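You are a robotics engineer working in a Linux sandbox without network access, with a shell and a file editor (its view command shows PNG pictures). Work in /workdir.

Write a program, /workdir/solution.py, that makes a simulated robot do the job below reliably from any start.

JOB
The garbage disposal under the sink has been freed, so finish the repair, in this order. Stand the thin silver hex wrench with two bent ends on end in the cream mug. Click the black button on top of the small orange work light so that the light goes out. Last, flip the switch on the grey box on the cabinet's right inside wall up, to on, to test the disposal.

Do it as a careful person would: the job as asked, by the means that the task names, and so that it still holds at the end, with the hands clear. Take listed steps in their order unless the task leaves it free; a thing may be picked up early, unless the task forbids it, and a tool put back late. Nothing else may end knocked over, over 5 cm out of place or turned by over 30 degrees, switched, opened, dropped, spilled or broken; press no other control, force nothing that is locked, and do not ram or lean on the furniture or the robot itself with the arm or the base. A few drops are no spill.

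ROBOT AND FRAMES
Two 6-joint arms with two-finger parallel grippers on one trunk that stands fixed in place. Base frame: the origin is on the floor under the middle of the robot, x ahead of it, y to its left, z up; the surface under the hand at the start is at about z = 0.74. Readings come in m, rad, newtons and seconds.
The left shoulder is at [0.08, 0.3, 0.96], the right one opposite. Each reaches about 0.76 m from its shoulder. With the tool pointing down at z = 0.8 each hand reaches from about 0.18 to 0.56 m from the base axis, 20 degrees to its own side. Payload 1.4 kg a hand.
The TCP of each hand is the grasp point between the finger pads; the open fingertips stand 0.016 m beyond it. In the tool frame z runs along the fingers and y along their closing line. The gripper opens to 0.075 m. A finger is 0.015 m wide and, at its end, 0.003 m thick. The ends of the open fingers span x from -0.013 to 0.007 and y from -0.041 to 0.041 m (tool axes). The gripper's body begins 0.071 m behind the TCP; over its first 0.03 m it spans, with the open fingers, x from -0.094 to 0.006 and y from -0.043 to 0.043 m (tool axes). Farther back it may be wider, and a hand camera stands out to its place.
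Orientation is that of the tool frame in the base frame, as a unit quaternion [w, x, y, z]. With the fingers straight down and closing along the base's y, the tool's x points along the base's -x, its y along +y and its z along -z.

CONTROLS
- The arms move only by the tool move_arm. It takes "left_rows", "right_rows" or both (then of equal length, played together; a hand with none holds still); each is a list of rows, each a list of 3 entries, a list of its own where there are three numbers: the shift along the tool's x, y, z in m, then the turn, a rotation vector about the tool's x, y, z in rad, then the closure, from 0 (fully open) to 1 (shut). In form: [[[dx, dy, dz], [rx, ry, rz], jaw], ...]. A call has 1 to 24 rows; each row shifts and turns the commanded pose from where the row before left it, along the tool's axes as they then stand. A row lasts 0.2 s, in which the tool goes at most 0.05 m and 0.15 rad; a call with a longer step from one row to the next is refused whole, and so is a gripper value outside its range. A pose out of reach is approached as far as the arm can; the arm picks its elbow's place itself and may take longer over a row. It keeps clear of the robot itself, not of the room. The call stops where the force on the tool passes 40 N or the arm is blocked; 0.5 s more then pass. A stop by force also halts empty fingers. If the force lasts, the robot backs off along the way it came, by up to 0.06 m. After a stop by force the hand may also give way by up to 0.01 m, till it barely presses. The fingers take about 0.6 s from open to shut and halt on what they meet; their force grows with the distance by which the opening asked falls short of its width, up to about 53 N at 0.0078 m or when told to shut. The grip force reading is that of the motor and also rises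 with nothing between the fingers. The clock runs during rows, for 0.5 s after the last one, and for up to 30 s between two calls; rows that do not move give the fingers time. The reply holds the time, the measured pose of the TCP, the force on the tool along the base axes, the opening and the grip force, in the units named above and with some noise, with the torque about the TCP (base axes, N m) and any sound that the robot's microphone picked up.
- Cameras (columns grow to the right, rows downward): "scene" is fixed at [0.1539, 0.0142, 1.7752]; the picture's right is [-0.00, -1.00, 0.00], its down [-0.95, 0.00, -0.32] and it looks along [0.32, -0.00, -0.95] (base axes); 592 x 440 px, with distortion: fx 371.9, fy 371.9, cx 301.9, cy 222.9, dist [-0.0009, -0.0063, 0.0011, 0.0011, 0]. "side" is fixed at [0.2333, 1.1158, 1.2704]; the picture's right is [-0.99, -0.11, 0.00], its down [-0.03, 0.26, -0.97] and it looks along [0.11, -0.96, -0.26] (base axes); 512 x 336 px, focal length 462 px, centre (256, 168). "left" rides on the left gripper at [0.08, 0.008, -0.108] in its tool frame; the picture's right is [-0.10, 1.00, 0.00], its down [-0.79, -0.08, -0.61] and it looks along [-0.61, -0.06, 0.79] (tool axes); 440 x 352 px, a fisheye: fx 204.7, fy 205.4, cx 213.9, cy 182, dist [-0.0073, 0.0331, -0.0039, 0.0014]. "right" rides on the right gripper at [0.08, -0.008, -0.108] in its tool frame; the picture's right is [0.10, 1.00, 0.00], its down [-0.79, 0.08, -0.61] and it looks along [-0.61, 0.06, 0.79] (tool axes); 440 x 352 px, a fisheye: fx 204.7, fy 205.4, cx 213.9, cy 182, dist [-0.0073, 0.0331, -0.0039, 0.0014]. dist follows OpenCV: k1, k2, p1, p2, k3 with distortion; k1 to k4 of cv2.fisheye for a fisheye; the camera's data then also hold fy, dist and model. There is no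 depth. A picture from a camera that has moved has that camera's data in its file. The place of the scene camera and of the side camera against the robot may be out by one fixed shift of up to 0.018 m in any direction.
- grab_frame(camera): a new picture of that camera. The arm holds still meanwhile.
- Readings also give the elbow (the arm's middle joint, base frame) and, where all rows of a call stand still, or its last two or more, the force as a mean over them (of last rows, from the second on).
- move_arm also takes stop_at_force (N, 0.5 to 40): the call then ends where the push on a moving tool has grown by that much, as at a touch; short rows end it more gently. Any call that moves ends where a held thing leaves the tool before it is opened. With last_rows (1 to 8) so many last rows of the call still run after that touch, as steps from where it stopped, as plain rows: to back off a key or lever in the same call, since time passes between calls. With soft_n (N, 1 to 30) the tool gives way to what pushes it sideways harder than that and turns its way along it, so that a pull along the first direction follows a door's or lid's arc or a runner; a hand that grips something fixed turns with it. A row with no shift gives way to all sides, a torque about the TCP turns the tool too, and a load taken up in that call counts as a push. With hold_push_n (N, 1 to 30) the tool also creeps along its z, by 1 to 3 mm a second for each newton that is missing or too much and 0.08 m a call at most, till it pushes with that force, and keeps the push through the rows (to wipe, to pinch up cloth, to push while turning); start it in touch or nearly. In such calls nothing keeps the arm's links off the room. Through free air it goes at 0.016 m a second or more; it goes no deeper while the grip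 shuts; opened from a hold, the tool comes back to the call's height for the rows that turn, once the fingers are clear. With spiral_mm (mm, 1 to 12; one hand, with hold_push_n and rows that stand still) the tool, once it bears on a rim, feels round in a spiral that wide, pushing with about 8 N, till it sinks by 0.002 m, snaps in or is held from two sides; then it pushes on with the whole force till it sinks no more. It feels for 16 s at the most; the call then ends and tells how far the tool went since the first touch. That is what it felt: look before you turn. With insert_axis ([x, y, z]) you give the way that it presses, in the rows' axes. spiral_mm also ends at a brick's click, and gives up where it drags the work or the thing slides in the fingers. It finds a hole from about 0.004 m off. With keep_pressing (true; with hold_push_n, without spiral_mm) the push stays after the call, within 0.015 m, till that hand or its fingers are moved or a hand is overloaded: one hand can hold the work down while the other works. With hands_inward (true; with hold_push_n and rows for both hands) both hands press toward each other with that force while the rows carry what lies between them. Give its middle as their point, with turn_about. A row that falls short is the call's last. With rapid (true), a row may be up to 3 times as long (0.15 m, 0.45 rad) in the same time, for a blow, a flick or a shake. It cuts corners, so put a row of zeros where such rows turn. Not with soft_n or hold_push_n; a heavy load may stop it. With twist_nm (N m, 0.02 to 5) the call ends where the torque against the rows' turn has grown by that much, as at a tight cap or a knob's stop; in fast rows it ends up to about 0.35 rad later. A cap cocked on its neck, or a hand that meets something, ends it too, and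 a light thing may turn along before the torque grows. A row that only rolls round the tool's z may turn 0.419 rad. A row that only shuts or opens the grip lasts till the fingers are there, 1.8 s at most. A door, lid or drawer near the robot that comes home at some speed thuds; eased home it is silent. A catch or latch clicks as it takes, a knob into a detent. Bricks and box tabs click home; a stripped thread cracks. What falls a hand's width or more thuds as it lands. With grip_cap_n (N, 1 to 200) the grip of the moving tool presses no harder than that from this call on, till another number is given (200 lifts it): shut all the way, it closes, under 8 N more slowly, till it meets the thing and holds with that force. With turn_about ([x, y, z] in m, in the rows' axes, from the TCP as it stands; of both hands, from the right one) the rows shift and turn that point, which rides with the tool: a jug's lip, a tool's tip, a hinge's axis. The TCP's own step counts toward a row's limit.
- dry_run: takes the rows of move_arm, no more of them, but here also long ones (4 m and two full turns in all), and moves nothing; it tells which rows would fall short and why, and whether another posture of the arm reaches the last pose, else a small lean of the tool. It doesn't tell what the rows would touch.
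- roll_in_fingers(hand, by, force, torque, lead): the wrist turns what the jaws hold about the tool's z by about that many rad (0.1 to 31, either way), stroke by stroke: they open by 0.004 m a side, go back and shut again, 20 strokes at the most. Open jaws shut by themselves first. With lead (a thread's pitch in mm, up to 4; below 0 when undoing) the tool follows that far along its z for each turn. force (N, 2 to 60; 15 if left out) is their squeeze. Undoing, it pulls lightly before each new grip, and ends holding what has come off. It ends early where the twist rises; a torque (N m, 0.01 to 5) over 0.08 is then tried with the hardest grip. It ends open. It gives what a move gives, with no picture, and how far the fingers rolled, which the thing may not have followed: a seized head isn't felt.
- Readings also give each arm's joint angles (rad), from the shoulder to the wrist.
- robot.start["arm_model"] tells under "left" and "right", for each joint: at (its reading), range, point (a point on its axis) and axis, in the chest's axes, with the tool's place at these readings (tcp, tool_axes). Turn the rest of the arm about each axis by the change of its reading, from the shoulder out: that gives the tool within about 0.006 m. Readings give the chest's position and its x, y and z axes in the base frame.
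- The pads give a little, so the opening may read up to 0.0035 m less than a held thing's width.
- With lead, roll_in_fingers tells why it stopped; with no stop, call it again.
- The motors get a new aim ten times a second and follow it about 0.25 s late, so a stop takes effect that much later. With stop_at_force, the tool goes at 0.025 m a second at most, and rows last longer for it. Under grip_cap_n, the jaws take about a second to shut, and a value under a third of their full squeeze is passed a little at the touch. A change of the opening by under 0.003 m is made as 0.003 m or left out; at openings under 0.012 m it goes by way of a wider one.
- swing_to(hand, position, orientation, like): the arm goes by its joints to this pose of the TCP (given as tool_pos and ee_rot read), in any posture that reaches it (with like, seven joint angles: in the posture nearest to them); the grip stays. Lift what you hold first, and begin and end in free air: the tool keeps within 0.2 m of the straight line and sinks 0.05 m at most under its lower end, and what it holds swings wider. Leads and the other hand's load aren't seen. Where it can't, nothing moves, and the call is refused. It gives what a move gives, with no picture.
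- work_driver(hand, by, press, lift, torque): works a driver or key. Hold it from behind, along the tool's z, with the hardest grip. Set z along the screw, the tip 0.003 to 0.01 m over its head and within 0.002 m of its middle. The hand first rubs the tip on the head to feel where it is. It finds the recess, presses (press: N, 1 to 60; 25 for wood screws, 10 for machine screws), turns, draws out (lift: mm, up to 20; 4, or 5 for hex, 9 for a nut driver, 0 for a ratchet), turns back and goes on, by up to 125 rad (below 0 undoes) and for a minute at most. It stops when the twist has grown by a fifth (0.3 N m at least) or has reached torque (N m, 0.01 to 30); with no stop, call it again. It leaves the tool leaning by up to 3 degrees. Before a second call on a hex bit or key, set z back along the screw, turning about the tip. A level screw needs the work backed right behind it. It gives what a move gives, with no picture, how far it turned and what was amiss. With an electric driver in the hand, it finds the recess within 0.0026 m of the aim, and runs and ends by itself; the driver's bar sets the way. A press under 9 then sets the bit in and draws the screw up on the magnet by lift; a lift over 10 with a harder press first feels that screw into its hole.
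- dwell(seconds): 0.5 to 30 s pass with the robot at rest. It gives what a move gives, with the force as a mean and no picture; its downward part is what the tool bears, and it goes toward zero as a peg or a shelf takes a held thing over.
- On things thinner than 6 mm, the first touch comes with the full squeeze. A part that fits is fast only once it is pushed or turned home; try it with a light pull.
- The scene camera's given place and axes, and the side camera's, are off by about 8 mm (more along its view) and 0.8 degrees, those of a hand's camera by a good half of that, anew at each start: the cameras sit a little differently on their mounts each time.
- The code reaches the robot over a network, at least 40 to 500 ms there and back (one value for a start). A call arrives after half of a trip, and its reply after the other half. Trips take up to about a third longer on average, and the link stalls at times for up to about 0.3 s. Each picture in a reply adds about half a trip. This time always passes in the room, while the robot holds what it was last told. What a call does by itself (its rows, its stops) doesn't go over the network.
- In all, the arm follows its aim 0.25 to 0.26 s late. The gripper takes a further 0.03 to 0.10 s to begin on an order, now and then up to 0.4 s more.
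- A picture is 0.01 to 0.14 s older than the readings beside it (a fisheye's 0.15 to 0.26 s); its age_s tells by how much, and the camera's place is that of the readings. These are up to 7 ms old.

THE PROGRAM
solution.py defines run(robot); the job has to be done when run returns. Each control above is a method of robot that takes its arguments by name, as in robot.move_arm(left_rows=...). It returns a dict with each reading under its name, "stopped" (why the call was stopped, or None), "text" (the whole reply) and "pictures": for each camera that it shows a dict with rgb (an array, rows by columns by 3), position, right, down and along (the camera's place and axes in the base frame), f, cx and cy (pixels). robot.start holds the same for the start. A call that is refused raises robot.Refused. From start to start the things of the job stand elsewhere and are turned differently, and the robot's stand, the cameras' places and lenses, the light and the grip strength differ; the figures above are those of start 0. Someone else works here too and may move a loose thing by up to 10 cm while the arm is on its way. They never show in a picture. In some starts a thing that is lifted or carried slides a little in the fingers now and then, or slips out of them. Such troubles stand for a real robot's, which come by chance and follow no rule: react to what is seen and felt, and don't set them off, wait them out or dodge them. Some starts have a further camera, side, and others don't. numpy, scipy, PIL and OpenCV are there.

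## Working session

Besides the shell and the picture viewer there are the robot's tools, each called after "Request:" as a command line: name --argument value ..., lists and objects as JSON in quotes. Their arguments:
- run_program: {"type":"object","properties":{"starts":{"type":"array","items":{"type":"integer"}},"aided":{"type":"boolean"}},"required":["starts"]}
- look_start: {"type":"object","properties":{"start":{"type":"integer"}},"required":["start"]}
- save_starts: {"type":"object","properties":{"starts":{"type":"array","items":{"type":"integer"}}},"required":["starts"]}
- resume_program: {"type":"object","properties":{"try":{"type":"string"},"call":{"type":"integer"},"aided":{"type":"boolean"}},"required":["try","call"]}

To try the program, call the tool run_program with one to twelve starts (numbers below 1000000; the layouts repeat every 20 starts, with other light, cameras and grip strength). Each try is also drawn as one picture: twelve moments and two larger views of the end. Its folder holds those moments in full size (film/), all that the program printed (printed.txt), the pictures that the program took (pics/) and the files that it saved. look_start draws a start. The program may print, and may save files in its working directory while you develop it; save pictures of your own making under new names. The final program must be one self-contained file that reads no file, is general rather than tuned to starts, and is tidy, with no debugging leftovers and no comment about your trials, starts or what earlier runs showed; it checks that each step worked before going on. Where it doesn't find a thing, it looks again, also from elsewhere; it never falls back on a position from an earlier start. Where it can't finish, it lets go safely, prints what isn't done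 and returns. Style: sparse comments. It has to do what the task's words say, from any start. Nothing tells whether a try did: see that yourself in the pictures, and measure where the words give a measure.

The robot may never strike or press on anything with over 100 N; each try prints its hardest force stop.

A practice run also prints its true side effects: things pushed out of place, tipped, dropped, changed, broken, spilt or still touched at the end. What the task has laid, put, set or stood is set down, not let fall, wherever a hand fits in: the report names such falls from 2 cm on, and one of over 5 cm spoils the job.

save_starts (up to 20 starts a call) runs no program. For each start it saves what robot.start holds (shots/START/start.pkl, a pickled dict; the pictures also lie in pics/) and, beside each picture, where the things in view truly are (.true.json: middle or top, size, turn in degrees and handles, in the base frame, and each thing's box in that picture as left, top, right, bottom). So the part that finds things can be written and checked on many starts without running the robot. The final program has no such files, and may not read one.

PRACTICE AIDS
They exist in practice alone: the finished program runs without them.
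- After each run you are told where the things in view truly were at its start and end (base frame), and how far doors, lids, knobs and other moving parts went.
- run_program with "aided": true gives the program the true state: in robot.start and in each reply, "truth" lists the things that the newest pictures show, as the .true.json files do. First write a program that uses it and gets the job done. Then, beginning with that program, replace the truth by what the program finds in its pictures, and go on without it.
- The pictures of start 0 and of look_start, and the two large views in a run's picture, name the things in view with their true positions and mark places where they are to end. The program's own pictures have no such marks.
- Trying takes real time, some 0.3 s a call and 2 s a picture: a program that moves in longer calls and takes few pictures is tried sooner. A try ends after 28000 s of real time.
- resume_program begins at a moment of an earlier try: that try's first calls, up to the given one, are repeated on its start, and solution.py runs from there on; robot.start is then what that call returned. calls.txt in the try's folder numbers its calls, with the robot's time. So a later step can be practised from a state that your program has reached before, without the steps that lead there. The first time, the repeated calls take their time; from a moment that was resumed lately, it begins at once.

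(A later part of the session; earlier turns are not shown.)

View /workdir/pics/o.png

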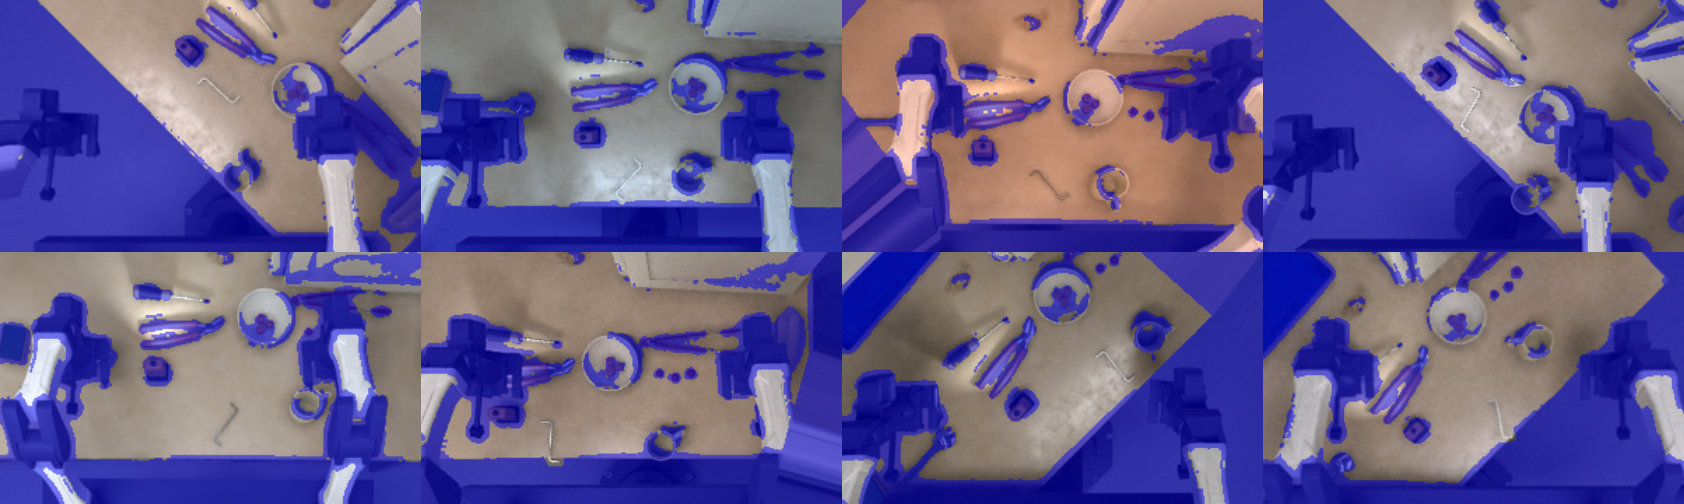

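```bash
cd /workdir/dev; ls; wc -l p*.py; cat p1_geom.py
```

```text
aided1.py
aidlib.py
cam.py
e1.py
e2.py
e3.py
e4.py
e5.py
fing.pkl
kin.py
lib.py
mk4.sh
ov.py
p1_geom.py
p2a_view.py
p2b_switch.py
p2c_things.py
p3_plan.py
p4_robot.py
p7_flip.py
probe1.py
t_cab.py
t_crop.py
t_fing.py
t_fing2.py
t_flick.py
t_fork.py
t_hand.py
t_light.py
t_light2.py
t_lines.py
t_mean.py
t_mug.py
t_plan.py
t_plan2.py
t_plate.py
t_plate2.py
t_plate3.py
t_plate4.py
t_tone.py
t_wr.py
t_wr2.py
util.py
vlog.py
z1.py
z2.py
z3.py
z4.py
z4.txt
z5.py
z6.py
  260 p1_geom.py
  249 p2a_view.py
   79 p2b_switch.py
  276 p2c_things.py
  159 p3_plan.py
  199 p4_robot.py
   66 p7_flip.py
   29 probe1.py
 1317 total
"""Stand the hex wrench in the mug, click the work light off, flip the disposal switch on."""
import itertools
import re
import time
from functools import partial

import cv2
import numpy as np
from scipy import ndimage
from scipy.optimize import least_squares, minimize
from scipy.spatial.transform import Rotation

TABLE = 0.74
UP = np.array([0.0, 0.0, 1.0])
SIDE = {"left": 1.0, "right": -1.0}

# Sizes of the things, in metres.
SHAFT, LEG, ROD = 0.111, 0.027, 0.003
MUG_R, MUG_TOP, MUG_FLOOR = 0.0372, TABLE + 0.095, TABLE + 0.008
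BUTTON_R, BUTTON_TOP = 0.0065, TABLE + 0.087
BOWL_R, BOWL_TOP = 0.074, TABLE + 0.067
CLUTTER_TOP, SWITCH_Z = TABLE + 0.03, TABLE + 0.30

# Points of the hand in the tool frame.
TIP = np.array([0.002, 0.0, 0.016])
PINCH = np.array([0.002, 0.0, 0.013])


class Trouble(Exception):
    """A step cannot go on."""


def rx(a):
    c, s = np.cos(a), np.sin(a)
    return np.array([[1, 0, 0], [0, c, -s], [0, s, c]])


def ry(a):
    c, s = np.cos(a), np.sin(a)
    return np.array([[c, 0, s], [0, 1, 0], [-s, 0, c]])


def rz(a):
    c, s = np.cos(a), np.sin(a)
    return np.array([[c, -s, 0], [s, c, 0], [0, 0, 1]])


def turn(vector):
    return cv2.Rodrigues(np.asarray(vector, float))[0]


def rotvec(matrix):
    return Rotation.from_matrix(matrix).as_rotvec()


def norm(v):
    return np.linalg.norm(v, axis=-1)


def wrap(a):
    return (a + np.pi) % (2 * np.pi) - np.pi


def heading(a):
    return np.array([np.cos(a), np.sin(a), 0.0])


def tool_frame(yaw, tilt, roll=0.0):
    """Fingers swung up from straight down by tilt toward yaw; the camera is then underneath."""
    return rz(yaw) @ ry(np.pi - tilt) @ rz(roll)


def lifted(pose, by):
    return pose[0] + by * UP, pose[1]


def placed(point, frame, offset):
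    """The TCP pose that puts a point of the tool at a point of the room."""
    return point - frame @ offset, frame


# ---------------------------------------------------------------- kinematics

Q_LOW = np.array([-2.0, -1.535, 0.245, -1.535, -1.535, -2.059])
Q_HIGH = np.array([2.0, 2.059, 3.054, 1.535, 1.535, 2.059])
UPPER, FORE, CRANK, NECK = 0.264, np.hypot(0.245, 0.06), np.arctan2(0.06, 0.245), 0.074
WRIST = np.array([-0.044, 0.0, -0.1663])
FLANGE = ry(np.pi / 2)
STIFFNESS = np.array([80.0, 80.0, 80.0, 10.0, 10.0, 10.0])


def root(hand):
    return np.array([0.06, 0.3 * SIDE[hand], 0.96])


def chain(hand, q):
    """Origins and frames of shoulder, elbow, wrist pitch, wrist centre and tool."""
    swing = rz(q[0])
    shoulder = root(hand) + 0.02 * swing[:, 0]
    upper = swing @ ry(q[1])
    elbow = shoulder + UPPER * upper[:, 2]
    fore = swing @ ry(q[1] + q[2] - np.pi / 2)
    pitch = elbow + fore @ [0.245, 0, 0.06]
    neck = fore @ ry(q[3])
    wrist = pitch + NECK * neck[:, 0]
    tool = neck @ rz(q[4]) @ rx(q[5]) @ FLANGE
    return (shoulder, upper), (elbow, fore), (pitch, neck), (wrist, neck), (wrist - tool @ WRIST, tool)


def forward(hand, q):
    return chain(hand, q)[-1]


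def inverse(hand, p, frame, least_bend=None):
    """Joint angles for a TCP pose, or None; with least_bend the arm stops short of a pose that is too far."""
    w = p + frame @ WRIST - root(hand)
    swing = np.arctan2(w[1], w[0])
    m = rz(-swing) @ frame @ FLANGE.T
    yaw, pitch = np.arcsin(np.clip(m[1, 0], -1, 1)), np.arctan2(-m[2, 0], m[0, 0])
    rest = (ry(pitch) @ rz(yaw)).T @ m
    r, z = np.hypot(w[0], w[1]) - 0.02 - NECK * np.cos(pitch), w[2] + NECK * np.sin(pitch)
    c = (r * r + z * z - UPPER ** 2 - FORE ** 2) / (2 * UPPER * FORE)
    if least_bend is not None:
        c = min(c, np.cos(least_bend))
    if abs(c) > 1:
        return None
    bend = np.arccos(c)
    lift = np.arctan2(r, z) - np.arctan2(FORE * np.sin(bend), UPPER + FORE * np.cos(bend))
    q = np.array([swing, lift, bend + CRANK, wrap(pitch - lift - bend - CRANK + np.pi / 2), yaw,
                  np.arctan2(rest[2, 1], rest[1, 1])])
    return q if slack(q) >= 0 else None


def slack(q):
    return min((q - Q_LOW).min(), (Q_HIGH - q).min())


def jacobian(hand, q, offset):
    def at(v):
        p, frame = forward(hand, v)
        return p + frame @ offset
    return np.array([(at(q + d) - at(q - d)) / 2e-4 for d in np.eye(6) * 1e-4]).T


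# ---------------------------------------------------------------- collision model

FINGER_BALLS = np.array([[-0.006, 0.004, -0.016, 0.011], [-0.012, 0.006, -0.042, 0.017],
                         [-0.046, 0.003, -0.051, 0.014], [-0.084, 0.003, -0.058, 0.011]])
HAND_BALLS = np.array([[x, y, -0.088, 0.019] for x in (-0.012, -0.044, -0.076) for y in (-0.026, 0.026)]
                      + [[-0.044, 0, -0.12, 0.036], [-0.044, 0, -0.166, 0.036], [0.015, 0, -0.12, 0.01],
                         [0.04, 0, -0.12, 0.01], [0.062, 0, -0.12, 0.01], [0.089, 0, -0.12, 0.021]])
LINK_BALLS = (np.array([[0, 0, z, 0.042] for z in (0.0, 0.07, 0.14, 0.2, 0.264)]),
              np.array([[x, 0, 0.06, 0.038] for x in (0.04, 0.09, 0.14, 0.19)]),
              np.array([[0, 0, 0, 0.044]]), np.array([[0, 0, 0.066, 0.042]]))
ARM_BALL_COUNT = 9
TIP_BALLS, NECK_BALLS = [-8, -4], [-7, -3]

# The cabinet about the switch's pivot (x inward, y left, z up): low and high corners of boxes.
CABINET = np.array([[[-0.082, -0.075, -0.3], [-0.06, -0.024, 0.32]],
                    [[-0.06, -0.075, -0.3], [0.5, -0.036, 0.32]],
                    [[-0.126, -0.29, -0.3], [-0.09, -0.062, 0.32]],
                    [[-0.142, -0.53, -0.3], [-0.09, -0.29, 0.32]],
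                    [[-0.11, -0.075, 0.29], [0.5, 0.86, 0.5]],
                    [[-0.13, 0.78, -0.3], [0.5, 1.3, 0.32]],
                    [[0.12, -0.075, -0.3], [0.5, 0.86, 0.32]],
                    [[-0.003, -0.036, -0.058], [0.12, 0.036, 0.058]]])
TRUNK = np.array([[[-0.1, -0.42, 0.8], [0.16, 0.42, 0.862]], [[-0.07, -0.04, 0.86], [0.01, 0.04, 1.9]]])


def balls(hand, q, opening=0.075, load=None):
    """Spheres (x, y, z, r) that cover the arm, the hand and what it holds."""
    fingers = [np.c_[FINGER_BALLS[:, 0], s * (FINGER_BALLS[:, 1] + opening / 2), FINGER_BALLS[:, 2:]] for s in (-1, 1)]
    tool = np.vstack([HAND_BALLS] + ([] if load is None else [load.balls()]) + fingers)
    return np.vstack([np.c_[b[:, :3] @ frame.T + p, b[:, 3]]
                      for b, (p, frame) in zip(LINK_BALLS + (tool,), chain(hand, q))])


def box_distance(points, boxes):
    d = np.maximum(boxes[None, :, 0] - points[:, None], points[:, None] - boxes[None, :, 1])
    return (norm(np.maximum(d, 0)) + np.minimum(d.max(2), 0)).min(1)


def slab_distance(across, above):
    return np.hypot(np.maximum(across, 0), np.maximum(above, 0)) + np.minimum(np.maximum(across, above), 0)


class Room:
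    """What the arms must keep off."""
    MIDDLE, RADIUS, STEP = np.array([0.42, 0.0, TABLE]), 0.6, 0.004

    def __init__(self):
        self.cabinet = None
        self.posts = {}
        self.arms = {}
        self.bare = np.zeros((2 * round(self.RADIUS / self.STEP) + 1,) * 2)

    def bareness(self, points):
        """How far the table is known to be bare round these points."""
        cell = np.rint((points[..., :2] - self.MIDDLE[:2] + self.RADIUS) / self.STEP).astype(int).clip(0, len(self.bare) - 1)
        return self.bare[cell[..., 1], cell[..., 0]]

    def over_clutter(self, spheres):
        return (slab_distance(self.bareness(spheres[:, :3]), spheres[:, 2] - CLUTTER_TOP) - spheres[:, 3]).min()

    def gaps(self, hand, spheres, skip=(), floor=TABLE):
        p = spheres[:, :3]
        pivot, axes = self.cabinet
        d = np.minimum(p[:, 2] - floor, box_distance((p - pivot) @ axes, CABINET))
        for name, (top, radius) in self.posts.items():
            if name not in skip:
                d = np.minimum(d, slab_distance(norm(p[:, :2] - top[:2]) - radius, p[:, 2] - top[2]))
        for name, other in self.arms.items():
            if name != hand:
                d = np.minimum(d, (norm(p[:, None] - other[None, :, :3]) - other[None, :, 3]).min(1))
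        outer = slice(ARM_BALL_COUNT, None)
        own = np.vstack([spheres[:4], np.r_[root(hand) - 0.06 * UP, 0.05]])
        d[outer] = np.minimum(d[outer], box_distance(p[outer], TRUNK))
        d[outer] = np.minimum(d[outer], (norm(p[outer, None] - own[None, :, :3]) - own[None, :, 3]).min(1))
        return d - spheres[:, 3]


def between(hand, a, b, straight):
    """Postures from a to b, by the joints or with the TCP on a straight line."""
    pa, pb = forward(hand, a)[0], forward(hand, b)[0]
    count = int(max(np.abs(b - a).max() / 0.05, norm(pb - pa) / 0.015)) + 2
    path = [a + t * (b - a) for t in np.linspace(0, 1, count)]
    if straight:
        path = [a] + [inverse(hand, pa + t * (pb - pa), forward(hand, q)[1])
                      for t, q in zip(np.linspace(0, 1, count)[1:-1], path[1:-1])] + [b]
        if any(q is None for q in path) or np.abs(np.diff(path, axis=0)).max() > 0.2:
            return None
    return path


def find_path(room, hand, start, goal, opening, load):
    """Postures from start to goal that keep off the room and above the things on the table; None if there are none."""
    def gaps(q):
        return room.gaps(hand, balls(hand, q, opening, load), floor=TABLE + 0.06)

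    def leg(a, b, need):
        for straight in (True, False):
            path = between(hand, a, b, straight)
            if path and all((gaps(q) >= need).all() for q in path[1:-1]):
                return path
        return None

    rng = np.random.default_rng(0)
    for margin in (0.04, 0.025, 0.012):
        need = np.minimum(margin, np.minimum(gaps(start), gaps(goal)) - 0.003)
        path = leg(start, goal, need)
        if path:
            return path
        for spread in np.linspace(0.1, 0.9, 150):
            via = (start + goal) / 2 + spread * rng.normal(size=6) * [0.6, 0.8, 0.8, 1, 0.5, 0.5]
            via = np.clip(via, Q_LOW + 0.15, Q_HIGH - 0.2)
            first = gaps(via).min() > margin and leg(start, via, need)
            second = first and leg(via, goal, need)
            if second:
                return first + second[1:]
    return None
```

```bash
cd /workdir/dev; cat p2a_view.py p2b_switch.py
```

```text
# ---------------------------------------------------------------- pictures

# Kinds of edge: the weight of any contrast, then of red, green and blue rising toward the inside of an outline.
ANY_EDGE = np.array([1.0, 0, 0, 0])
BRIGHTER = np.array([0, 1.0, 1.0, 1.0]) / 3
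DARKER = -BRIGHTER
YELLOWER = np.array([0.4, 0.8, 0.8, -1.6])
REDDER = np.array([0, 0.5, 0, -0.5])
GREENER = np.array([0.4, -1.6, 3.3, -1.7])

# From the logarithms of red, green and blue to brightness, redness and yellowness.
TONES = np.array([[1 / 3, 1, 0.5], [1 / 3, -1, 0.5], [1 / 3, 0, -1]], np.float32)


class View:
    """A picture with its camera."""

    def __init__(self, picture):
        self.rgb = np.asarray(picture["rgb"], np.uint8)
        self.p = np.array(picture["position"], float)
        u, _, v = np.linalg.svd(np.array([picture["right"], picture["down"], picture["along"]], float).T)
        self.frame = u @ v
        self.focal = np.array([picture["f"], picture.get("fy", picture["f"])])
        self.centre = np.array([picture["cx"], picture["cy"]])
        self.fisheye = picture.get("model") == "fisheye"
        self.dist = np.array(picture.get("dist", np.zeros(5)), float)
        self.log = np.log(self.rgb.astype(np.float32) + 12)
        self.hidden = np.zeros(self.rgb.shape[:2], np.float32)
        self.blur(0.7)

    def blur(self, width):
        smooth = cv2.GaussianBlur(self.log, (0, 0), width) * np.float32(np.hypot(width, 0.7))
        self.slopes = [np.gradient(smooth, axis=axis) for axis in (1, 0)]

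    def pix(self, points):
        local = (np.asarray(points, float) - self.p) @ self.frame
        x, y, z, k = local[..., 0], local[..., 1], local[..., 2], self.dist
        if self.fisheye:
            r = np.hypot(x, y) + 1e-12
            angle = np.arctan2(r, z)
            s = np.minimum(angle * angle, 2.5)
            gain = angle * (1 + s * (k[0] + s * (k[1] + s * (k[2] + s * k[3])))) / r
            x, y = x * gain, y * gain
        else:
            x, y = x / np.maximum(z, 1e-3), y / np.maximum(z, 1e-3)
            s = np.minimum(x * x + y * y, 1.5)
            gain = 1 + s * (k[0] + s * (k[1] + s * k[4]))
            x, y = (x * gain + 2 * k[2] * x * y + k[3] * (s + 2 * x * x),
                    y * gain + 2 * k[3] * x * y + k[2] * (s + 2 * y * y))
        return np.stack([x, y], -1) * self.focal + self.centre

    def inside(self, pixels, margin=2):
        ok = ((pixels >= margin) & (pixels <= np.array(self.rgb.shape[1::-1]) - 1 - margin)).all(-1)
        return ok & (norm(pixels - self.centre) < self.focal[0] * 1.03 - margin) if self.fisheye else ok

    def clear(self, points):
        """Whether these points show in the picture, beside the hand's own fingers."""
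        pixels = self.pix(points)
        return self.inside(pixels, 3) & (sample(self.hidden, pixels) < 0.1)

    def tones(self, points):
        return sample(self.log, self.pix(points)) @ TONES

    def table_tone(self, centre, radius):
        """The commonest warm colour on the table round a place."""
        points = level(centre, radius, radius / 40, TABLE)
        tones = self.tones(points)[self.clear(points)]
        if not len(tones):
            return np.zeros(3, np.float32)
        few = tones[::len(tones) // 200 + 1]
        near = np.exp(-0.5 * (((few[:, None] - tones) / [0.15, 0.025, 0.035]) ** 2).sum(2))
        warm = np.exp(12 * np.minimum(few[:, 1] + few[:, 2] - np.percentile(few[:, 1] + few[:, 2], 75), 0))
        return np.float32(np.average(tones, 0, near[(near.sum(1) * warm).argmax()]))

    def contrast(self, pixels, kind):
        """How strong an edge of the given kind runs along each stroke of pixels (..., point, xy)."""
        across = normals(pixels)
        dx, dy = (sample(slope, pixels).mean(-2) for slope in self.slopes)
        slope = dx * across[..., :1] + dy * across[..., 1:]
        value = kind[..., 0] * np.sqrt((slope ** 2).mean(-1)) + np.maximum((slope * kind[..., 1:]).sum(-1), 0)
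        return value * self.inside(pixels).all(-1)

    def edginess(self, outline, kind=ANY_EDGE, half=0.05):
        """From 0 to 1 for each stroke of an outline in the room: how clearly it lies on an edge."""
        value = self.contrast(self.pix(outline), kind)
        return value / (value + half)

    def snap(self, place, kind, start, spread, reaches):
        """The parameters that lay the strokes place(parameters) on the edges next to them."""
        x = np.array(start, float)
        for reach in reaches:
            pixels = self.pix(place(x))
            across, offsets = normals(pixels), np.linspace(-reach, reach, 25)[:, None]
            value = self.contrast(pixels + (offsets[..., None] * across)[:, :, None], kind) * np.exp(-0.5 * (offsets / reach) ** 2)
            best, top = value.argmax(0), value.max(0)
            found, weight = pixels[:, 1] + offsets[best] * across, top / (top + 0.05) * (best % 24 > 0)

            def misses(x):
                return np.r_[weight * ((self.pix(place(x)[:, 1]) - found) * across).sum(1), 0.3 * x / spread]
            x = least_squares(misses, x, loss="soft_l1", f_scale=0.25, x_scale=spread, max_nfev=25).x
        return x


def normals(pixels):
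    along = pixels[..., -1, :] - pixels[..., 0, :]
    return along[..., ::-1] * [-1, 1] / (norm(along)[..., None] + 1e-9)


def sample(image, pixels):
    flat = np.asarray(pixels, np.float32).reshape(-1, 2)
    grid = np.resize(flat, (len(flat) // 1024 + 1, 1024, 2))
    values = cv2.remap(image, grid, None, cv2.INTER_LINEAR, borderMode=cv2.BORDER_REPLICATE)
    return values.reshape((-1,) + image.shape[2:])[:len(flat)].reshape(pixels.shape[:-1] + image.shape[2:])


def strokes(corners, length):
    """A line through the corners, cut into strokes of three points."""
    corners = np.asarray(corners, float)
    parts = [np.linspace(a, b, 6 * max(1, round(norm(b - a) / length)) + 1)[1::2] for a, b in zip(corners, corners[1:])]
    return np.concatenate(parts).reshape(-1, 3, corners.shape[1])


def silhouette(view, corners, length):
    """Strokes round a convex body as this camera sees it, with the inside toward their normals."""
    order = cv2.convexHull(np.float32(view.pix(corners)), returnPoints=False)[:, 0]
    return strokes(corners[np.r_[order, order[0]]], length)


def level(centre, radius, step, height, yaw=0.0):
    """A square grid of points on a level plane; rows run along yaw."""
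    offsets = np.arange(-round(radius / step), round(radius / step) + 1) * step
    return np.r_[centre[:2], height] + offsets[None, :, None] * heading(yaw) + offsets[:, None, None] * heading(yaw + np.pi / 2)


def ring(radius, count):
    """Strokes round a level circle, with the inside toward their normals when seen from above."""
    angles = -np.arange(3 * count) * 2 * np.pi / (3 * count)
    return radius * np.c_[np.cos(angles), np.sin(angles), 0 * angles].reshape(count, 3, 3)


def in_parts(score, tries):
    return np.concatenate([score(part) for part in np.array_split(tries, len(tries) // 3000 + 1)])


def peaks(places, values, apart, count):
    """The best few places that lie well apart."""
    found, values = [], values.astype(float)
    while len(found) < count and np.isfinite(values).any():
        found.append(places[values.argmax()])
        values[norm(places[:, :2] - found[-1][:2]) < apart] = -np.inf
    return found


def moved(points, steps):
    """The points turned and shifted by each row of steps (shift, rotation vector)."""
    frames = Rotation.from_rotvec(steps[:, 3:6]).as_matrix()
    flat = points.reshape(-1, 3) @ frames.transpose(0, 2, 1) + steps[:, None, :3]
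    return flat.reshape((len(steps),) + points.shape)


def climb(score, start, spread, rounds=16, count=160):
    """The best parameters near start and their score, by a narrowing random search."""
    rng = np.random.default_rng(1)
    best = np.array(start, float)
    mean, cover = best, np.diag(np.square(spread))
    for _ in range(rounds):
        tries = np.vstack([best, mean, rng.multivariate_normal(mean, cover, count, method="eigh")])
        values = score(tries)
        top = tries[np.argsort(-values)[:count // 8]]
        cover = 0.3 * cover + 0.7 * (top - mean).T @ (top - mean) / len(top)
        best, mean = top[0], top.mean(0)
    return best, values.max()


def shown(view, parts):
    """The strokes of these (strokes, kind) parts that the camera can see, and their kinds."""
    outline = np.concatenate([part for part, _ in parts])
    kind = np.concatenate([np.tile(kind, (len(part), 1)) for part, kind in parts])
    seen = view.clear(outline).all(1)
    return outline[seen], kind[seen]


def fit_body(view, outline_of, p, axes, spread, start):
    """Place, axes and score of a body expected at p, laid on the picture's edges from a first shift and turn."""
    x = np.array(start, float)
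    for reaches in ((4, 3), (2, 1.5)):
        outline, kind = outline_of(view, p + x[:3], turn(x[3:]) @ axes)
        if len(outline) < 15:
            return p, axes, 0.0
        outline = (outline - p - x[:3]) @ turn(x[3:])
        x = view.snap(lambda x: outline @ turn(x[3:]).T + p + x[:3], kind, x, spread, reaches)
    score = view.edginess(moved(outline, x[None]) + p, kind).mean() - 0.004 * ((x / spread) ** 2).sum()
    return p + x[:3], turn(x[3:]) @ axes, score


def best_of(fits):
    return max(fits, key=lambda fit: fit[-1])


def grid(*axes):
    return np.stack(np.meshgrid(*axes, indexing="ij"), -1).reshape(-1, len(axes))


FINGER = strokes([[-0.0396, 0, -0.0371], [-0.0245, 0, -0.0123], [-0.0059, 0, 0.0128], [0.0016, 0, 0.0144],
                  [0.006, 0.0024, 0.0166], [0.006, 0.0077, -0.0111], [0.006, 0.0134, -0.0255],
                  [0.006, 0.0218, -0.0453]], 0.008)


class HandEye:
    """A hand's camera, set true on the outline of the open fingers."""
    SPREAD = np.array([0.003, 0.003, 0.006, 0.008, 0.008, 0.008])

    def __init__(self, picture, p, frame):
        view = View(picture)
        self.p, self.frame = frame.T @ (view.p - p), frame.T @ view.frame
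        self.error = np.zeros(6)
        self.shots = []

    def learn(self, picture, opening):
        view = View(picture)
        view.p, view.frame = np.zeros(3), np.eye(3)
        finger = FINGER + [0, opening / 2, 0]
        self.shots.append((view, (np.vstack([finger, finger * [1, -1, 1]]) - self.p) @ self.frame))

        def score(steps):
            fit = np.mean([v.edginess(moved(outline, steps)).mean(1) for v, outline in self.shots], 0)
            return fit - 0.002 * ((steps / self.SPREAD) ** 2).sum(1)

        across = np.arange(-0.009, 0.0091, 0.001)
        steps = grid(across, across, np.arange(-0.018, 0.0181, 0.003), [0], [0], [0])
        self.error, value = climb(score, steps[score(steps).argmax()], [0.001, 0.001, 0.002] + [0.005] * 3)
        return value

    def view(self, picture, opening):
        """The picture with its camera set true, and the tool pose at which it was taken."""
        view = View(picture)
        frame = view.frame @ self.frame.T
        view.tool = view.p - frame @ self.p, frame
        view.frame = view.frame @ turn(self.error[3:]).T
        view.p = view.p - view.frame @ self.error[:3]
        finger = np.vstack([FINGER.reshape(-1, 3), [[0.006, 0.024, -0.06], [0.006, 0.02, -0.1], [-0.04, 0, -0.1]]])
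        shapes = [(finger + [0, opening / 2, 0]) * [1, side, 1] for side in (-1, 1)]
        shapes.append(np.array([[0.006, y, -0.055] for y in np.linspace(-0.06, 0.06, 7)] + [[0.006, 0.06, -0.15], [0.006, -0.06, -0.15]]))
        for shape in shapes:
            cv2.fillPoly(view.hidden, [np.int32(view.pix(shape @ frame.T + view.tool[0]))], 1)
        view.hidden = cv2.dilate(view.hidden, np.ones((5, 5), np.uint8))
        return view


# ---------------------------------------------------------------- the switch

# About the lever's pivot: x into the cabinet, y to the left, z up.
PLATE = grid([0], [-0.040, 0.030], [-0.054, 0.054])
LABEL = grid([0], [-0.0318, 0.0218], [0.038, 0.0514])
BOX = grid([0.002, 0.0423], [-0.0353, 0.0253], [-0.0495, 0.0495])
LEVER = grid([-0.024, 0], [-0.003, 0.003], [-0.0033, 0.0033])
OFF, ON = np.radians(-25), np.radians(25)


# Edges that tell where the cabinet stands: the mat on its floor, the foot and hinge side of the door, the stile.
MAT = strokes([[0.25, 0.472, -0.29], [0.063, 0.458, -0.29], [0.088, 0.085, -0.29], [0.25, 0.096, -0.29]], 0.06)
JOINERY = np.concatenate([strokes(line, 0.07) for line in ([[-0.121, -0.07, -0.264], [-0.143, -0.5, -0.264]],
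                                                           [[-0.105, -0.0645, 0.15], [-0.105, -0.0645, -0.26]],
                                                           [[-0.064, -0.026, 0.15], [-0.064, -0.026, -0.29]])])


def find_cabinet(view):
    """Likely places of the switch's pivot with the cabinet's axes, best first."""
    outline = np.concatenate([MAT, JOINERY])
    kind = np.repeat([REDDER, DARKER], [len(MAT), len(JOINERY)], 0)

    def score(tries):
        steps = np.c_[tries[:, :2], np.tile([SWITCH_Z, 0, 0], (len(tries), 1)), tries[:, 2]]
        return view.edginess(moved(outline, steps), kind, 0.08).mean(1)

    view.blur(3.0)
    tries = grid(np.arange(0.45, 1.0, 0.016), np.arange(-0.7, 0.7, 0.016), np.radians(np.arange(-72, 73, 4)))
    starts = peaks(tries, in_parts(score, tries), 0.06, 5)
    view.blur(1.2)
    fits = sorted((climb(score, x, [0.008, 0.008, 0.03], 8) for x in starts), key=lambda fit: -fit[1])
    view.blur(0.7)
    return [(np.r_[x[:2], SWITCH_Z], rz(x[2]), value) for x, value in fits]


def switch_outline(view, pivot, axes, angle):
    """The switch's edges that this camera can see; with no angle, all but the lever's."""
    eye = (view.p - pivot) @ axes

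    def around(corners, length):
        return (silhouette(view, corners @ axes.T + pivot, length) - pivot) @ axes

    plate, label, box = around(PLATE, 0.012), around(LABEL, 0.008), around(BOX, 0.012)
    middle = box[:, 1]
    through = eye + (middle - eye) * (eye[0] / (eye[0] - middle[:, 0]))[:, None]
    beside = ((through < PLATE[0] - 0.003) | (through > PLATE[-1] + 0.003))[:, 1:].any(1)
    parts = [(plate, BRIGHTER), (label[label[:, 1, 2] < 0.051], YELLOWER * [2, 1, 1, 1]),
             (box[beside & (middle[:, 0] > 0.04) & (middle[:, 1] > -0.015)], DARKER)]
    if angle is not None:
        lever = around(LEVER @ ry(angle).T, 0.005)
        parts += [(lever[lever[:, 1, 0] < -0.003], YELLOWER)] * 2
    return shown(view, [(part @ axes.T + pivot, kind) for part, kind in parts])


def fit_switch(view, pivot, axes, doubt, angle):
    """Pivot, axes and score of the switch in a hand's picture, within doubt of where it is expected."""
    spread = np.r_[[doubt] * 3, [0.02 + 2 * doubt] * 3]
    outline, kind = switch_outline(view, pivot, axes, angle)
    if len(outline) < 15:
        return pivot, axes, 0.0
    sight = (pivot - view.p) / norm(pivot - view.p)
    side = np.cross(sight, UP) / norm(np.cross(sight, UP))
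    across = np.arange(-doubt, doubt, 0.006 * norm(pivot - view.p) + 0.0005)
    turns = np.linspace(-1, 1, 3 + 2 * (doubt > 0.02)) * min(0.02 + 2.5 * doubt, 0.12)
    steps = grid(across, across, np.linspace(-doubt, doubt, 5), turns)
    steps = np.c_[steps[:, :3] @ [side, np.cross(sight, side), sight], steps[:, 3:] * sight]
    values = in_parts(lambda part: view.edginess(moved(outline - pivot, part) + pivot, kind).mean(1), steps)
    values -= 0.004 * ((steps / spread) ** 2).sum(1)
    return best_of(fit_body(view, partial(switch_outline, angle=angle), pivot, axes, spread, start)
                   for start in steps[np.argsort(-values)[[0, 1, 3, 8]]])


def lever_is_up(view, pivot, axes):
    lever = silhouette(view, LEVER @ ry(ON).T @ axes.T + pivot, 0.005)
    lever = lever[((lever[:, 1] - pivot) @ axes[:, 0] < -0.012) & view.clear(lever).all(1)]
    nudges = grid(*[[-0.001, 0, 0.001]] * 3)[:, None, None]
    return view.edginess(lever + nudges, YELLOWER * [0, 1, 1, 1]).mean(1).max() if len(lever) > 2 else 0.0
```

```bash
cd /workdir/dev; cat p2c_things.py
```

```text
# ---------------------------------------------------------------- the things on the table

def shifted(image, dx, dy):
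    """The image read at an offset, in cells."""
    return np.roll(image, (-int(round(dy)), -int(round(dx))), (0, 1))


def rod_evidence(tones, unseen, step):
    """From 0 to 1: how much a thin grey rod seems to lie along the rows, on plain ground."""
    def smooth(image, along, across):
        return cv2.blur(image, (int(along / step) | 1, int(across / step) | 1))

    band = smooth(tones, 0.016, 0)
    flank, off = smooth(band, 0, 0.004), 0.008 / step
    sides = shifted(flank, 0, off), shifted(flank, 0, -off)
    ridge, jump = flank - (sides[0] + sides[1]) / 2, np.abs(sides[0] - sides[1])
    rough = smooth(np.abs(np.gradient(band[..., 0], axis=0)), 0, 0.008) * (0.003 / step)
    beside = (shifted(rough, 0, 0.013 / step) + shifted(rough, 0, -0.013 / step)) / 2
    value = np.maximum(rough - 1.5 * beside - 0.35 * jump[..., 0], 0) + np.maximum(-ridge[..., 2] - 0.7 * ridge[..., 1] - jump[..., 2], 0)
    value *= np.exp(-(np.maximum(np.abs(ridge[..., 1:]).max(2) - 0.2, 0) / 0.1) ** 2)
    return np.where(smooth(unseen, 0.012, 0.012) > 0.2, 0.3, value / (value + 0.05))


def find_wrench(view, near, radius, step, scales=(1.0,)):
    """Middle, yaw, handedness and score of the lying wrench; scales allow for a wrong height of the camera."""
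    table, best = view.table_tone(near, min(radius, 0.35)), (near, 0.0, 1, 0.0)
    for angle in np.radians(np.arange(0, 90, 3)):
        points = level(near, radius + 0.07, step, near[2], angle)
        pixels = view.pix(points)
        tones = sample(view.log, pixels) @ TONES - table
        unseen = np.float32(~view.inside(pixels) | (sample(view.hidden, pixels) > 0.1))
        ground = cv2.blur(np.float32((tones[..., 0] > -0.45) & (norm(tones[..., 1:]) < 0.22) | (unseen > 0)), (int(0.04 / step),) * 2)
        rods = rod_evidence(tones, unseen, step), rod_evidence(cv2.transpose(tones), cv2.transpose(unseen), step).T
        for quarter, (along, across, ground, points) in enumerate([(*rods, ground, points),
                                                                   (rods[1].T[::-1], rods[0].T[::-1], ground.T[::-1], points.swapaxes(0, 1)[::-1])]):
            shaft = [shifted(along, x / step, 0) for x in (-0.04, -0.02, 0, 0.02, 0.04)]
            beyond = shifted(along, 0.077 / step, 0) + shifted(along, -0.077 / step, 0)
            shaft = np.maximum((np.mean(shaft, 0) + np.min(shaft, 0)) / 2 - 0.2 * beyond, 0)
            shaft *= np.minimum(ground / 0.7, 1) * (norm(points - near) < radius)
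            for scale in scales:
                legs = {(a, b): shifted(across, a * scale * SHAFT / 2 / step, b * scale * 0.016 / step) for a in (-1, 1) for b in (-1, 1)}
                for twist in (-1, 1):
                    pair = legs[1, twist], legs[-1, -twist]
                    value = shaft * ((pair[0] + pair[1] + np.minimum(*pair)) / 3 - 0.2 * (legs[1, -twist] + legs[-1, twist]))
                    if value.max() > best[3]:
                        middle = view.p + (points.reshape(-1, 3)[value.argmax()] - view.p) / scale
                        best = middle, angle + quarter * np.pi / 2, twist, float(value.max())
    return best[:3] + (np.sqrt(best[3]),)


def wrench_line(middle, yaw, twist):
    corners = np.array([[-SHAFT / 2, -twist * LEG, 0], [-SHAFT / 2, 0, 0], [SHAFT / 2, 0, 0], [SHAFT / 2, twist * LEG, 0]])
    return strokes(middle + corners @ rz(yaw).T, 0.015).reshape(-1, 3)


class Held:
    """The wrench in the fingers: its shaft's angle from tool x toward z, its free length, its legs' roll, its skew."""

    def __init__(self, angle, reach, roll):
        self.state = np.array([angle, reach, roll, 0.0])

    @staticmethod
    def corners(states):
        angle, reach, roll, skew = states.T[..., None]
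        shaft = np.hstack([np.cos(angle), skew, np.sin(angle)])
        leg = np.hstack([-np.sin(roll) * np.sin(angle), np.cos(roll), np.sin(roll) * np.cos(angle)])
        end = PINCH + reach * shaft
        return end - SHAFT * shaft - LEG * leg, end - SHAFT * shaft, end, end + LEG * leg

    @property
    def angle(self):
        return self.state[0]

    @property
    def foot(self):
        return np.mean(self.corners(self.state[None])[2:], 0)[0]

    def balls(self):
        end = self.corners(self.state[None])[2][0]
        return np.array([np.r_[self.foot, 0.012], np.r_[(PINCH + 2 * end) / 3, 0.006], np.r_[(2 * PINCH + end) / 3, 0.006]])

    def measure(self, view, spread):
        """Follow the wrench where it has slid or turned in the fingers; returns how well it shows."""
        p, frame = view.tool

        def sides(a, b, first, last, count):
            aside = np.cross(b - a, (a + b) / 2 - view.p)
            aside *= ROD / norm(aside)[:, None]
            line = a[:, None, None] + np.linspace(first, last, 3 * count).reshape(count, 3, 1) * (b - a)[:, None, None]
            return np.concatenate([line + aside[:, None, None], line - aside[:, None, None]], 1), aside

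        def fit(states):
            _, _, end, tip = (corner @ frame.T + p for corner in self.corners(states))
            leg, aside = sides(end, tip, 0.25, 0.95, 3)
            cap = tip[:, None, None] + np.linspace(-0.6, 0.6, 3)[:, None] * aside[:, None, None]
            shaft = sides(p + frame @ PINCH + 0 * end, end, 0.2, 0.9, 5)[0]
            return sum(weight * view.edginess(part, half=0.04).mean(1) for weight, part in ((0.4, shaft), (0.45, leg), (0.15, cap)))

        def score(states):
            return fit(states) - 0.03 * np.log1p((((states - self.state) / spread) ** 2).sum(1))

        tries = grid(np.arange(-0.6, 1.8, 0.05), np.arange(0.04, 0.112, 0.0015), self.state[2:3], self.state[3] + np.linspace(-0.04, 0.04, 5))
        starts = [self.state, tries[in_parts(score, tries).argmax()]]
        self.state, _ = best_of(climb(score, start, np.minimum(spread, [0.05, 0.003, 0.3, 0.03]), 10) for start in starts)
        return fit(self.state[None])[0]


def ramp(value, low, high):
    return np.clip((value - low) / (high - low), 0, 1)


def share(view, points, test, table, unseen=0.5):
    """How far the colours at these points (..., point, xyz) pass a test."""
    return np.where(view.clear(points), test(*np.moveaxis(view.tones(points) - table, -1, 0)), unseen).mean(-1)


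def find_circles(view, near, radius, depth, step, circle, kind, look_of):
    """Middles and scores of level circles within radius of near and depth of its height that have the right colours."""
    table = view.table_tone(near, min(radius + 0.1, 0.35))

    def score(places):
        strength = view.edginess(places[:, None, None] + circle, kind, 0.04)
        strength = np.where(view.clear(places[:, None] + circle[:, 1]), strength, 0.2).mean(1)
        return np.sqrt(strength * look_of(view, places, table)) - 0.03 * ((places[:, 2] - near[2]) / (depth + 0.005)) ** 2

    places = np.concatenate([level(near, radius, step, near[2] + rise).reshape(-1, 3)
                             for rise in np.linspace(-depth, depth, 2 * round(depth / 0.008) + 1)])
    places = places[(norm(places[:, :2] - near[:2]) < radius) & view.inside(view.pix(places), -20)]
    if not len(places):
        return [(near, 0.0)]
    view.blur(np.clip(0.4 * step * view.focal[0] / norm(near - view.p), 0.7, 4))
    starts = peaks(places, in_parts(score, places), 0.02, 5)
    view.blur(0.7)
    return [climb(score, start, [step / 2, step / 2, depth / 8 + 0.001], 7, 80) for start in starts]


def cream(bright, red, yellow):
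    green = 0.57 * yellow - 0.82 * red
    return ramp(green, 0.0, 0.03) * ramp(green, 0.2, 0.12) * ramp(yellow, -0.13, -0.07) * ramp(bright, -1.4, -1.1)


def mug_look(view, places, table):
    within, rim, outside = (places[:, None] + ring(r, 4).reshape(-1, 3) for r in (0.026, MUG_R, 0.052))
    return (share(view, within, cream, table) * share(view, rim, lambda bright, *_: ramp(bright, -0.6, -0.3), table, 0.8)
            * (1 - 0.7 * share(view, outside, cream, table)))


def mug_outline(view, top, axes):
    eye, radius = (view.p - top) @ axes, MUG_R + 0.0018
    facing = np.arctan2(eye[1], eye[0])
    rim = ring(radius, 24) @ rz(facing).T
    parts = [(ring(MUG_R - 0.0018, 24), DARKER)] * int(eye[2] > 0.012)
    near = rim[:, 1, :2] @ eye[:2] > radius ** 2
    parts += [(rim[~near], GREENER), (rim[near], BRIGHTER)]
    if near.any():
        graze = np.arccos(radius / norm(eye[:2]))
        left, right = (radius * heading(facing + a) for a in (-graze, graze))
        parts += [(strokes([left - 0.085 * UP, left], 0.01), GREENER), (strokes([right, right - 0.085 * UP], 0.01), GREENER)]
    return shown(view, [(part @ axes.T + top, kind) for part, kind in parts])


def find_mug(view, near, radius, depth=0.0):
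    """The middle of the mug's rim, and a score."""
    fits = find_circles(view, near, radius, depth, 0.005, ring(MUG_R - 0.002, 20), DARKER, mug_look)
    if not view.fisheye:
        return best_of(fits)
    return best_of(fit_mug(view, top) for top, _ in sorted(fits, key=lambda fit: -fit[1])[:3])


def fit_mug(view, top):
    """The mug's place from its whole outline, which may lean in the picture of a hand that is not where it reads."""
    spread = np.array([0.02, 0.02, 0.02, 0.07, 0.07, 0.01])
    outline, kind = mug_outline(view, top, np.eye(3))
    if len(outline) < 15:
        return top, 0.0
    view.blur(2.0)
    step, _ = climb(lambda steps: view.edginess(moved(outline - top, steps) + top, kind).mean(1) - 0.004 * ((steps / spread) ** 2).sum(1),
                    np.zeros(6), spread * [0.4, 0.4, 0.25, 0.8, 0.8, 0.1], 14, 200)
    view.blur(0.7)
    top, _, value = fit_body(view, mug_outline, top, np.eye(3), spread, step)
    return top, value * ramp(mug_look(view, top[None], view.table_tone(top, 0.2))[0], 0.0, 0.3)


def rod_in_mug(view, top):
    """How clearly a grey rod shows in the mouth of the mug."""
    table, best = view.table_tone(top, 0.2), 0.0
    for angle in np.radians(np.arange(0, 180, 6)):
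        points = level(top, 0.05, 0.001, top[2], angle)
        rods = rod_evidence(view.tones(points) - table, np.float32(~view.clear(points)), 0.001)
        rods = np.minimum(shifted(rods, -6, 0), shifted(rods, 6, 0))
        best = max(best, rods[norm(points - top) < 0.023].max())
    return best


def find_bowl(view):
    def look(view, places, table):
        return share(view, places[:, None] + ring(0.06, 4).reshape(-1, 3),
                     lambda bright, red, yellow: ramp(-yellow, 0.04, 0.1) * ramp(bright, -0.5, -0.2), table)

    return best_of(find_circles(view, np.r_[Room.MIDDLE[:2], BOWL_TOP], 0.5, 0.0, 0.007, ring(BOWL_R, 24), BRIGHTER, look))


def bare_table(view, wrench):
    """For each cell of the table, the distance to the nearest one that is not plain table top."""
    points = level(Room.MIDDLE, Room.RADIUS, Room.STEP, TABLE + 0.005)
    tones = view.tones(points) - view.table_tone(Room.MIDDLE, 0.35)
    bright, red, yellow = np.moveaxis(cv2.GaussianBlur(tones, (0, 0), 0.8), -1, 0)
    rough = np.abs(bright - cv2.GaussianBlur(bright, (0, 0), 2.5))
    tan = (red < 0.06) & (yellow < 0.1) & ((red + yellow > -0.12) | (bright > 0.0))
    plain = view.clear(points) & tan & (bright > -0.5) & (rough < 0.09)
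    if wrench is not None:
        plain |= np.min([norm(points[..., :2] - point[:2]) for point in wrench], 0) < 0.014
    return ndimage.distance_transform_edt(ndimage.median_filter(plain, 3)) * Room.STEP


def dimming(before, after, button):
    """By how much the table round the work light has gone darker: area times loss of brightness."""
    points = level(button, 0.36, 0.004, TABLE)
    points = points[(norm(points[..., :2] - button[:2]) < 0.36) & before.clear(points)]
    change = before.tones(points)[:, 0] - after.tones(points)[:, 0]
    change -= np.median(change)
    return (change * (np.abs(change) > 0.08)).sum() * 0.004 ** 2


def button_look(view, places, table):
    def orange(bright, red, yellow):
        return ramp(yellow, 0.2, 0.45) * ramp(red, 0.03, 0.12) * ramp(yellow - red, 0.08, 0.22) * ramp(bright, -1.0, -0.7)

    def dark(bright, red, yellow):
        return ramp(-bright, 0.5, 0.9) * ramp(yellow, 0.7, 0.35)

    around = places[:, None] + ring(0.0115, 4).reshape(-1, 3) - 0.004 * UP
    return share(view, around, orange, table) ** 2 * share(view, places[:, None] + ring(0.003, 1)[0], dark, table, 0.2)


# The work light about the top of its button.
LIGHT_BODY = np.vstack([grid([a - 0.0236, 0.0236 - a], [b - 0.0144, 0.0144 - b], [c - 0.0768, -0.004 - c])
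                        for a, b, c in 0.004 * (1 - np.eye(3))])
LIGHT_FOOT = grid([-0.029, 0.029], [-0.0237, 0.0237], [-0.087, -0.0745])


def light_outline(view, top, axes):
    button = np.vstack([ring(BUTTON_R, 4).reshape(-1, 3) - drop * UP for drop in (0.001, 0.004)])
    body, foot, button = (points @ axes.T + top for points in (LIGHT_BODY, LIGHT_FOOT, button))
    hull, foot = cv2.convexHull(np.float32(view.pix(body))), silhouette(view, foot, 0.01)
    beside = np.array([cv2.pointPolygonTest(hull, tuple(pixel), True) < -2 for pixel in view.pix(foot[:, 1])])
    return shown(view, [(silhouette(view, body, 0.01), 2 * REDDER), (foot[beside], DARKER), (silhouette(view, button, 0.01), -REDDER)])


def find_button(view, near, radius, depth=0.0):
    """The middle of the top of the work light's button, and a score."""
    fits = find_circles(view, near, radius, depth, 0.003, ring(BUTTON_R + 0.0005, 12), -REDDER, button_look)
    if not view.fisheye:
        return best_of(fits)
    return best_of(fit_light(view, top, value) for top, value in sorted(fits, key=lambda fit: -fit[1])[:2])


def fit_light(view, top, first):
    """The button's distance, from the size of the whole light."""
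    tries = grid(np.linspace(-0.2, 0.2, 17), [-0.07, 0, 0.07])
    steps = np.c_[tries[:, :1] * (top - view.p), tries[:, 1:] * UP]
    starts = []
    view.blur(1.5)
    for axes in map(rz, np.arange(0, np.pi, 0.21)):
        outline, kind = light_outline(view, top, axes)
        if len(outline):
            values = view.edginess(moved(outline - top, steps) + top, kind, 0.15).mean(1)
            starts.append((axes, steps[values.argmax()], values.max()))
    view.blur(0.7)
    if not starts:
        return top, 0.0
    top, _, value = best_of(fit_body(view, light_outline, top, axes, np.r_[[0.03] * 3, 0.06, 0.06, 0.2], step)
                            for axes, step, _ in sorted(starts, key=lambda start: -start[2])[:2])
    return top, (value + first) / 2
```

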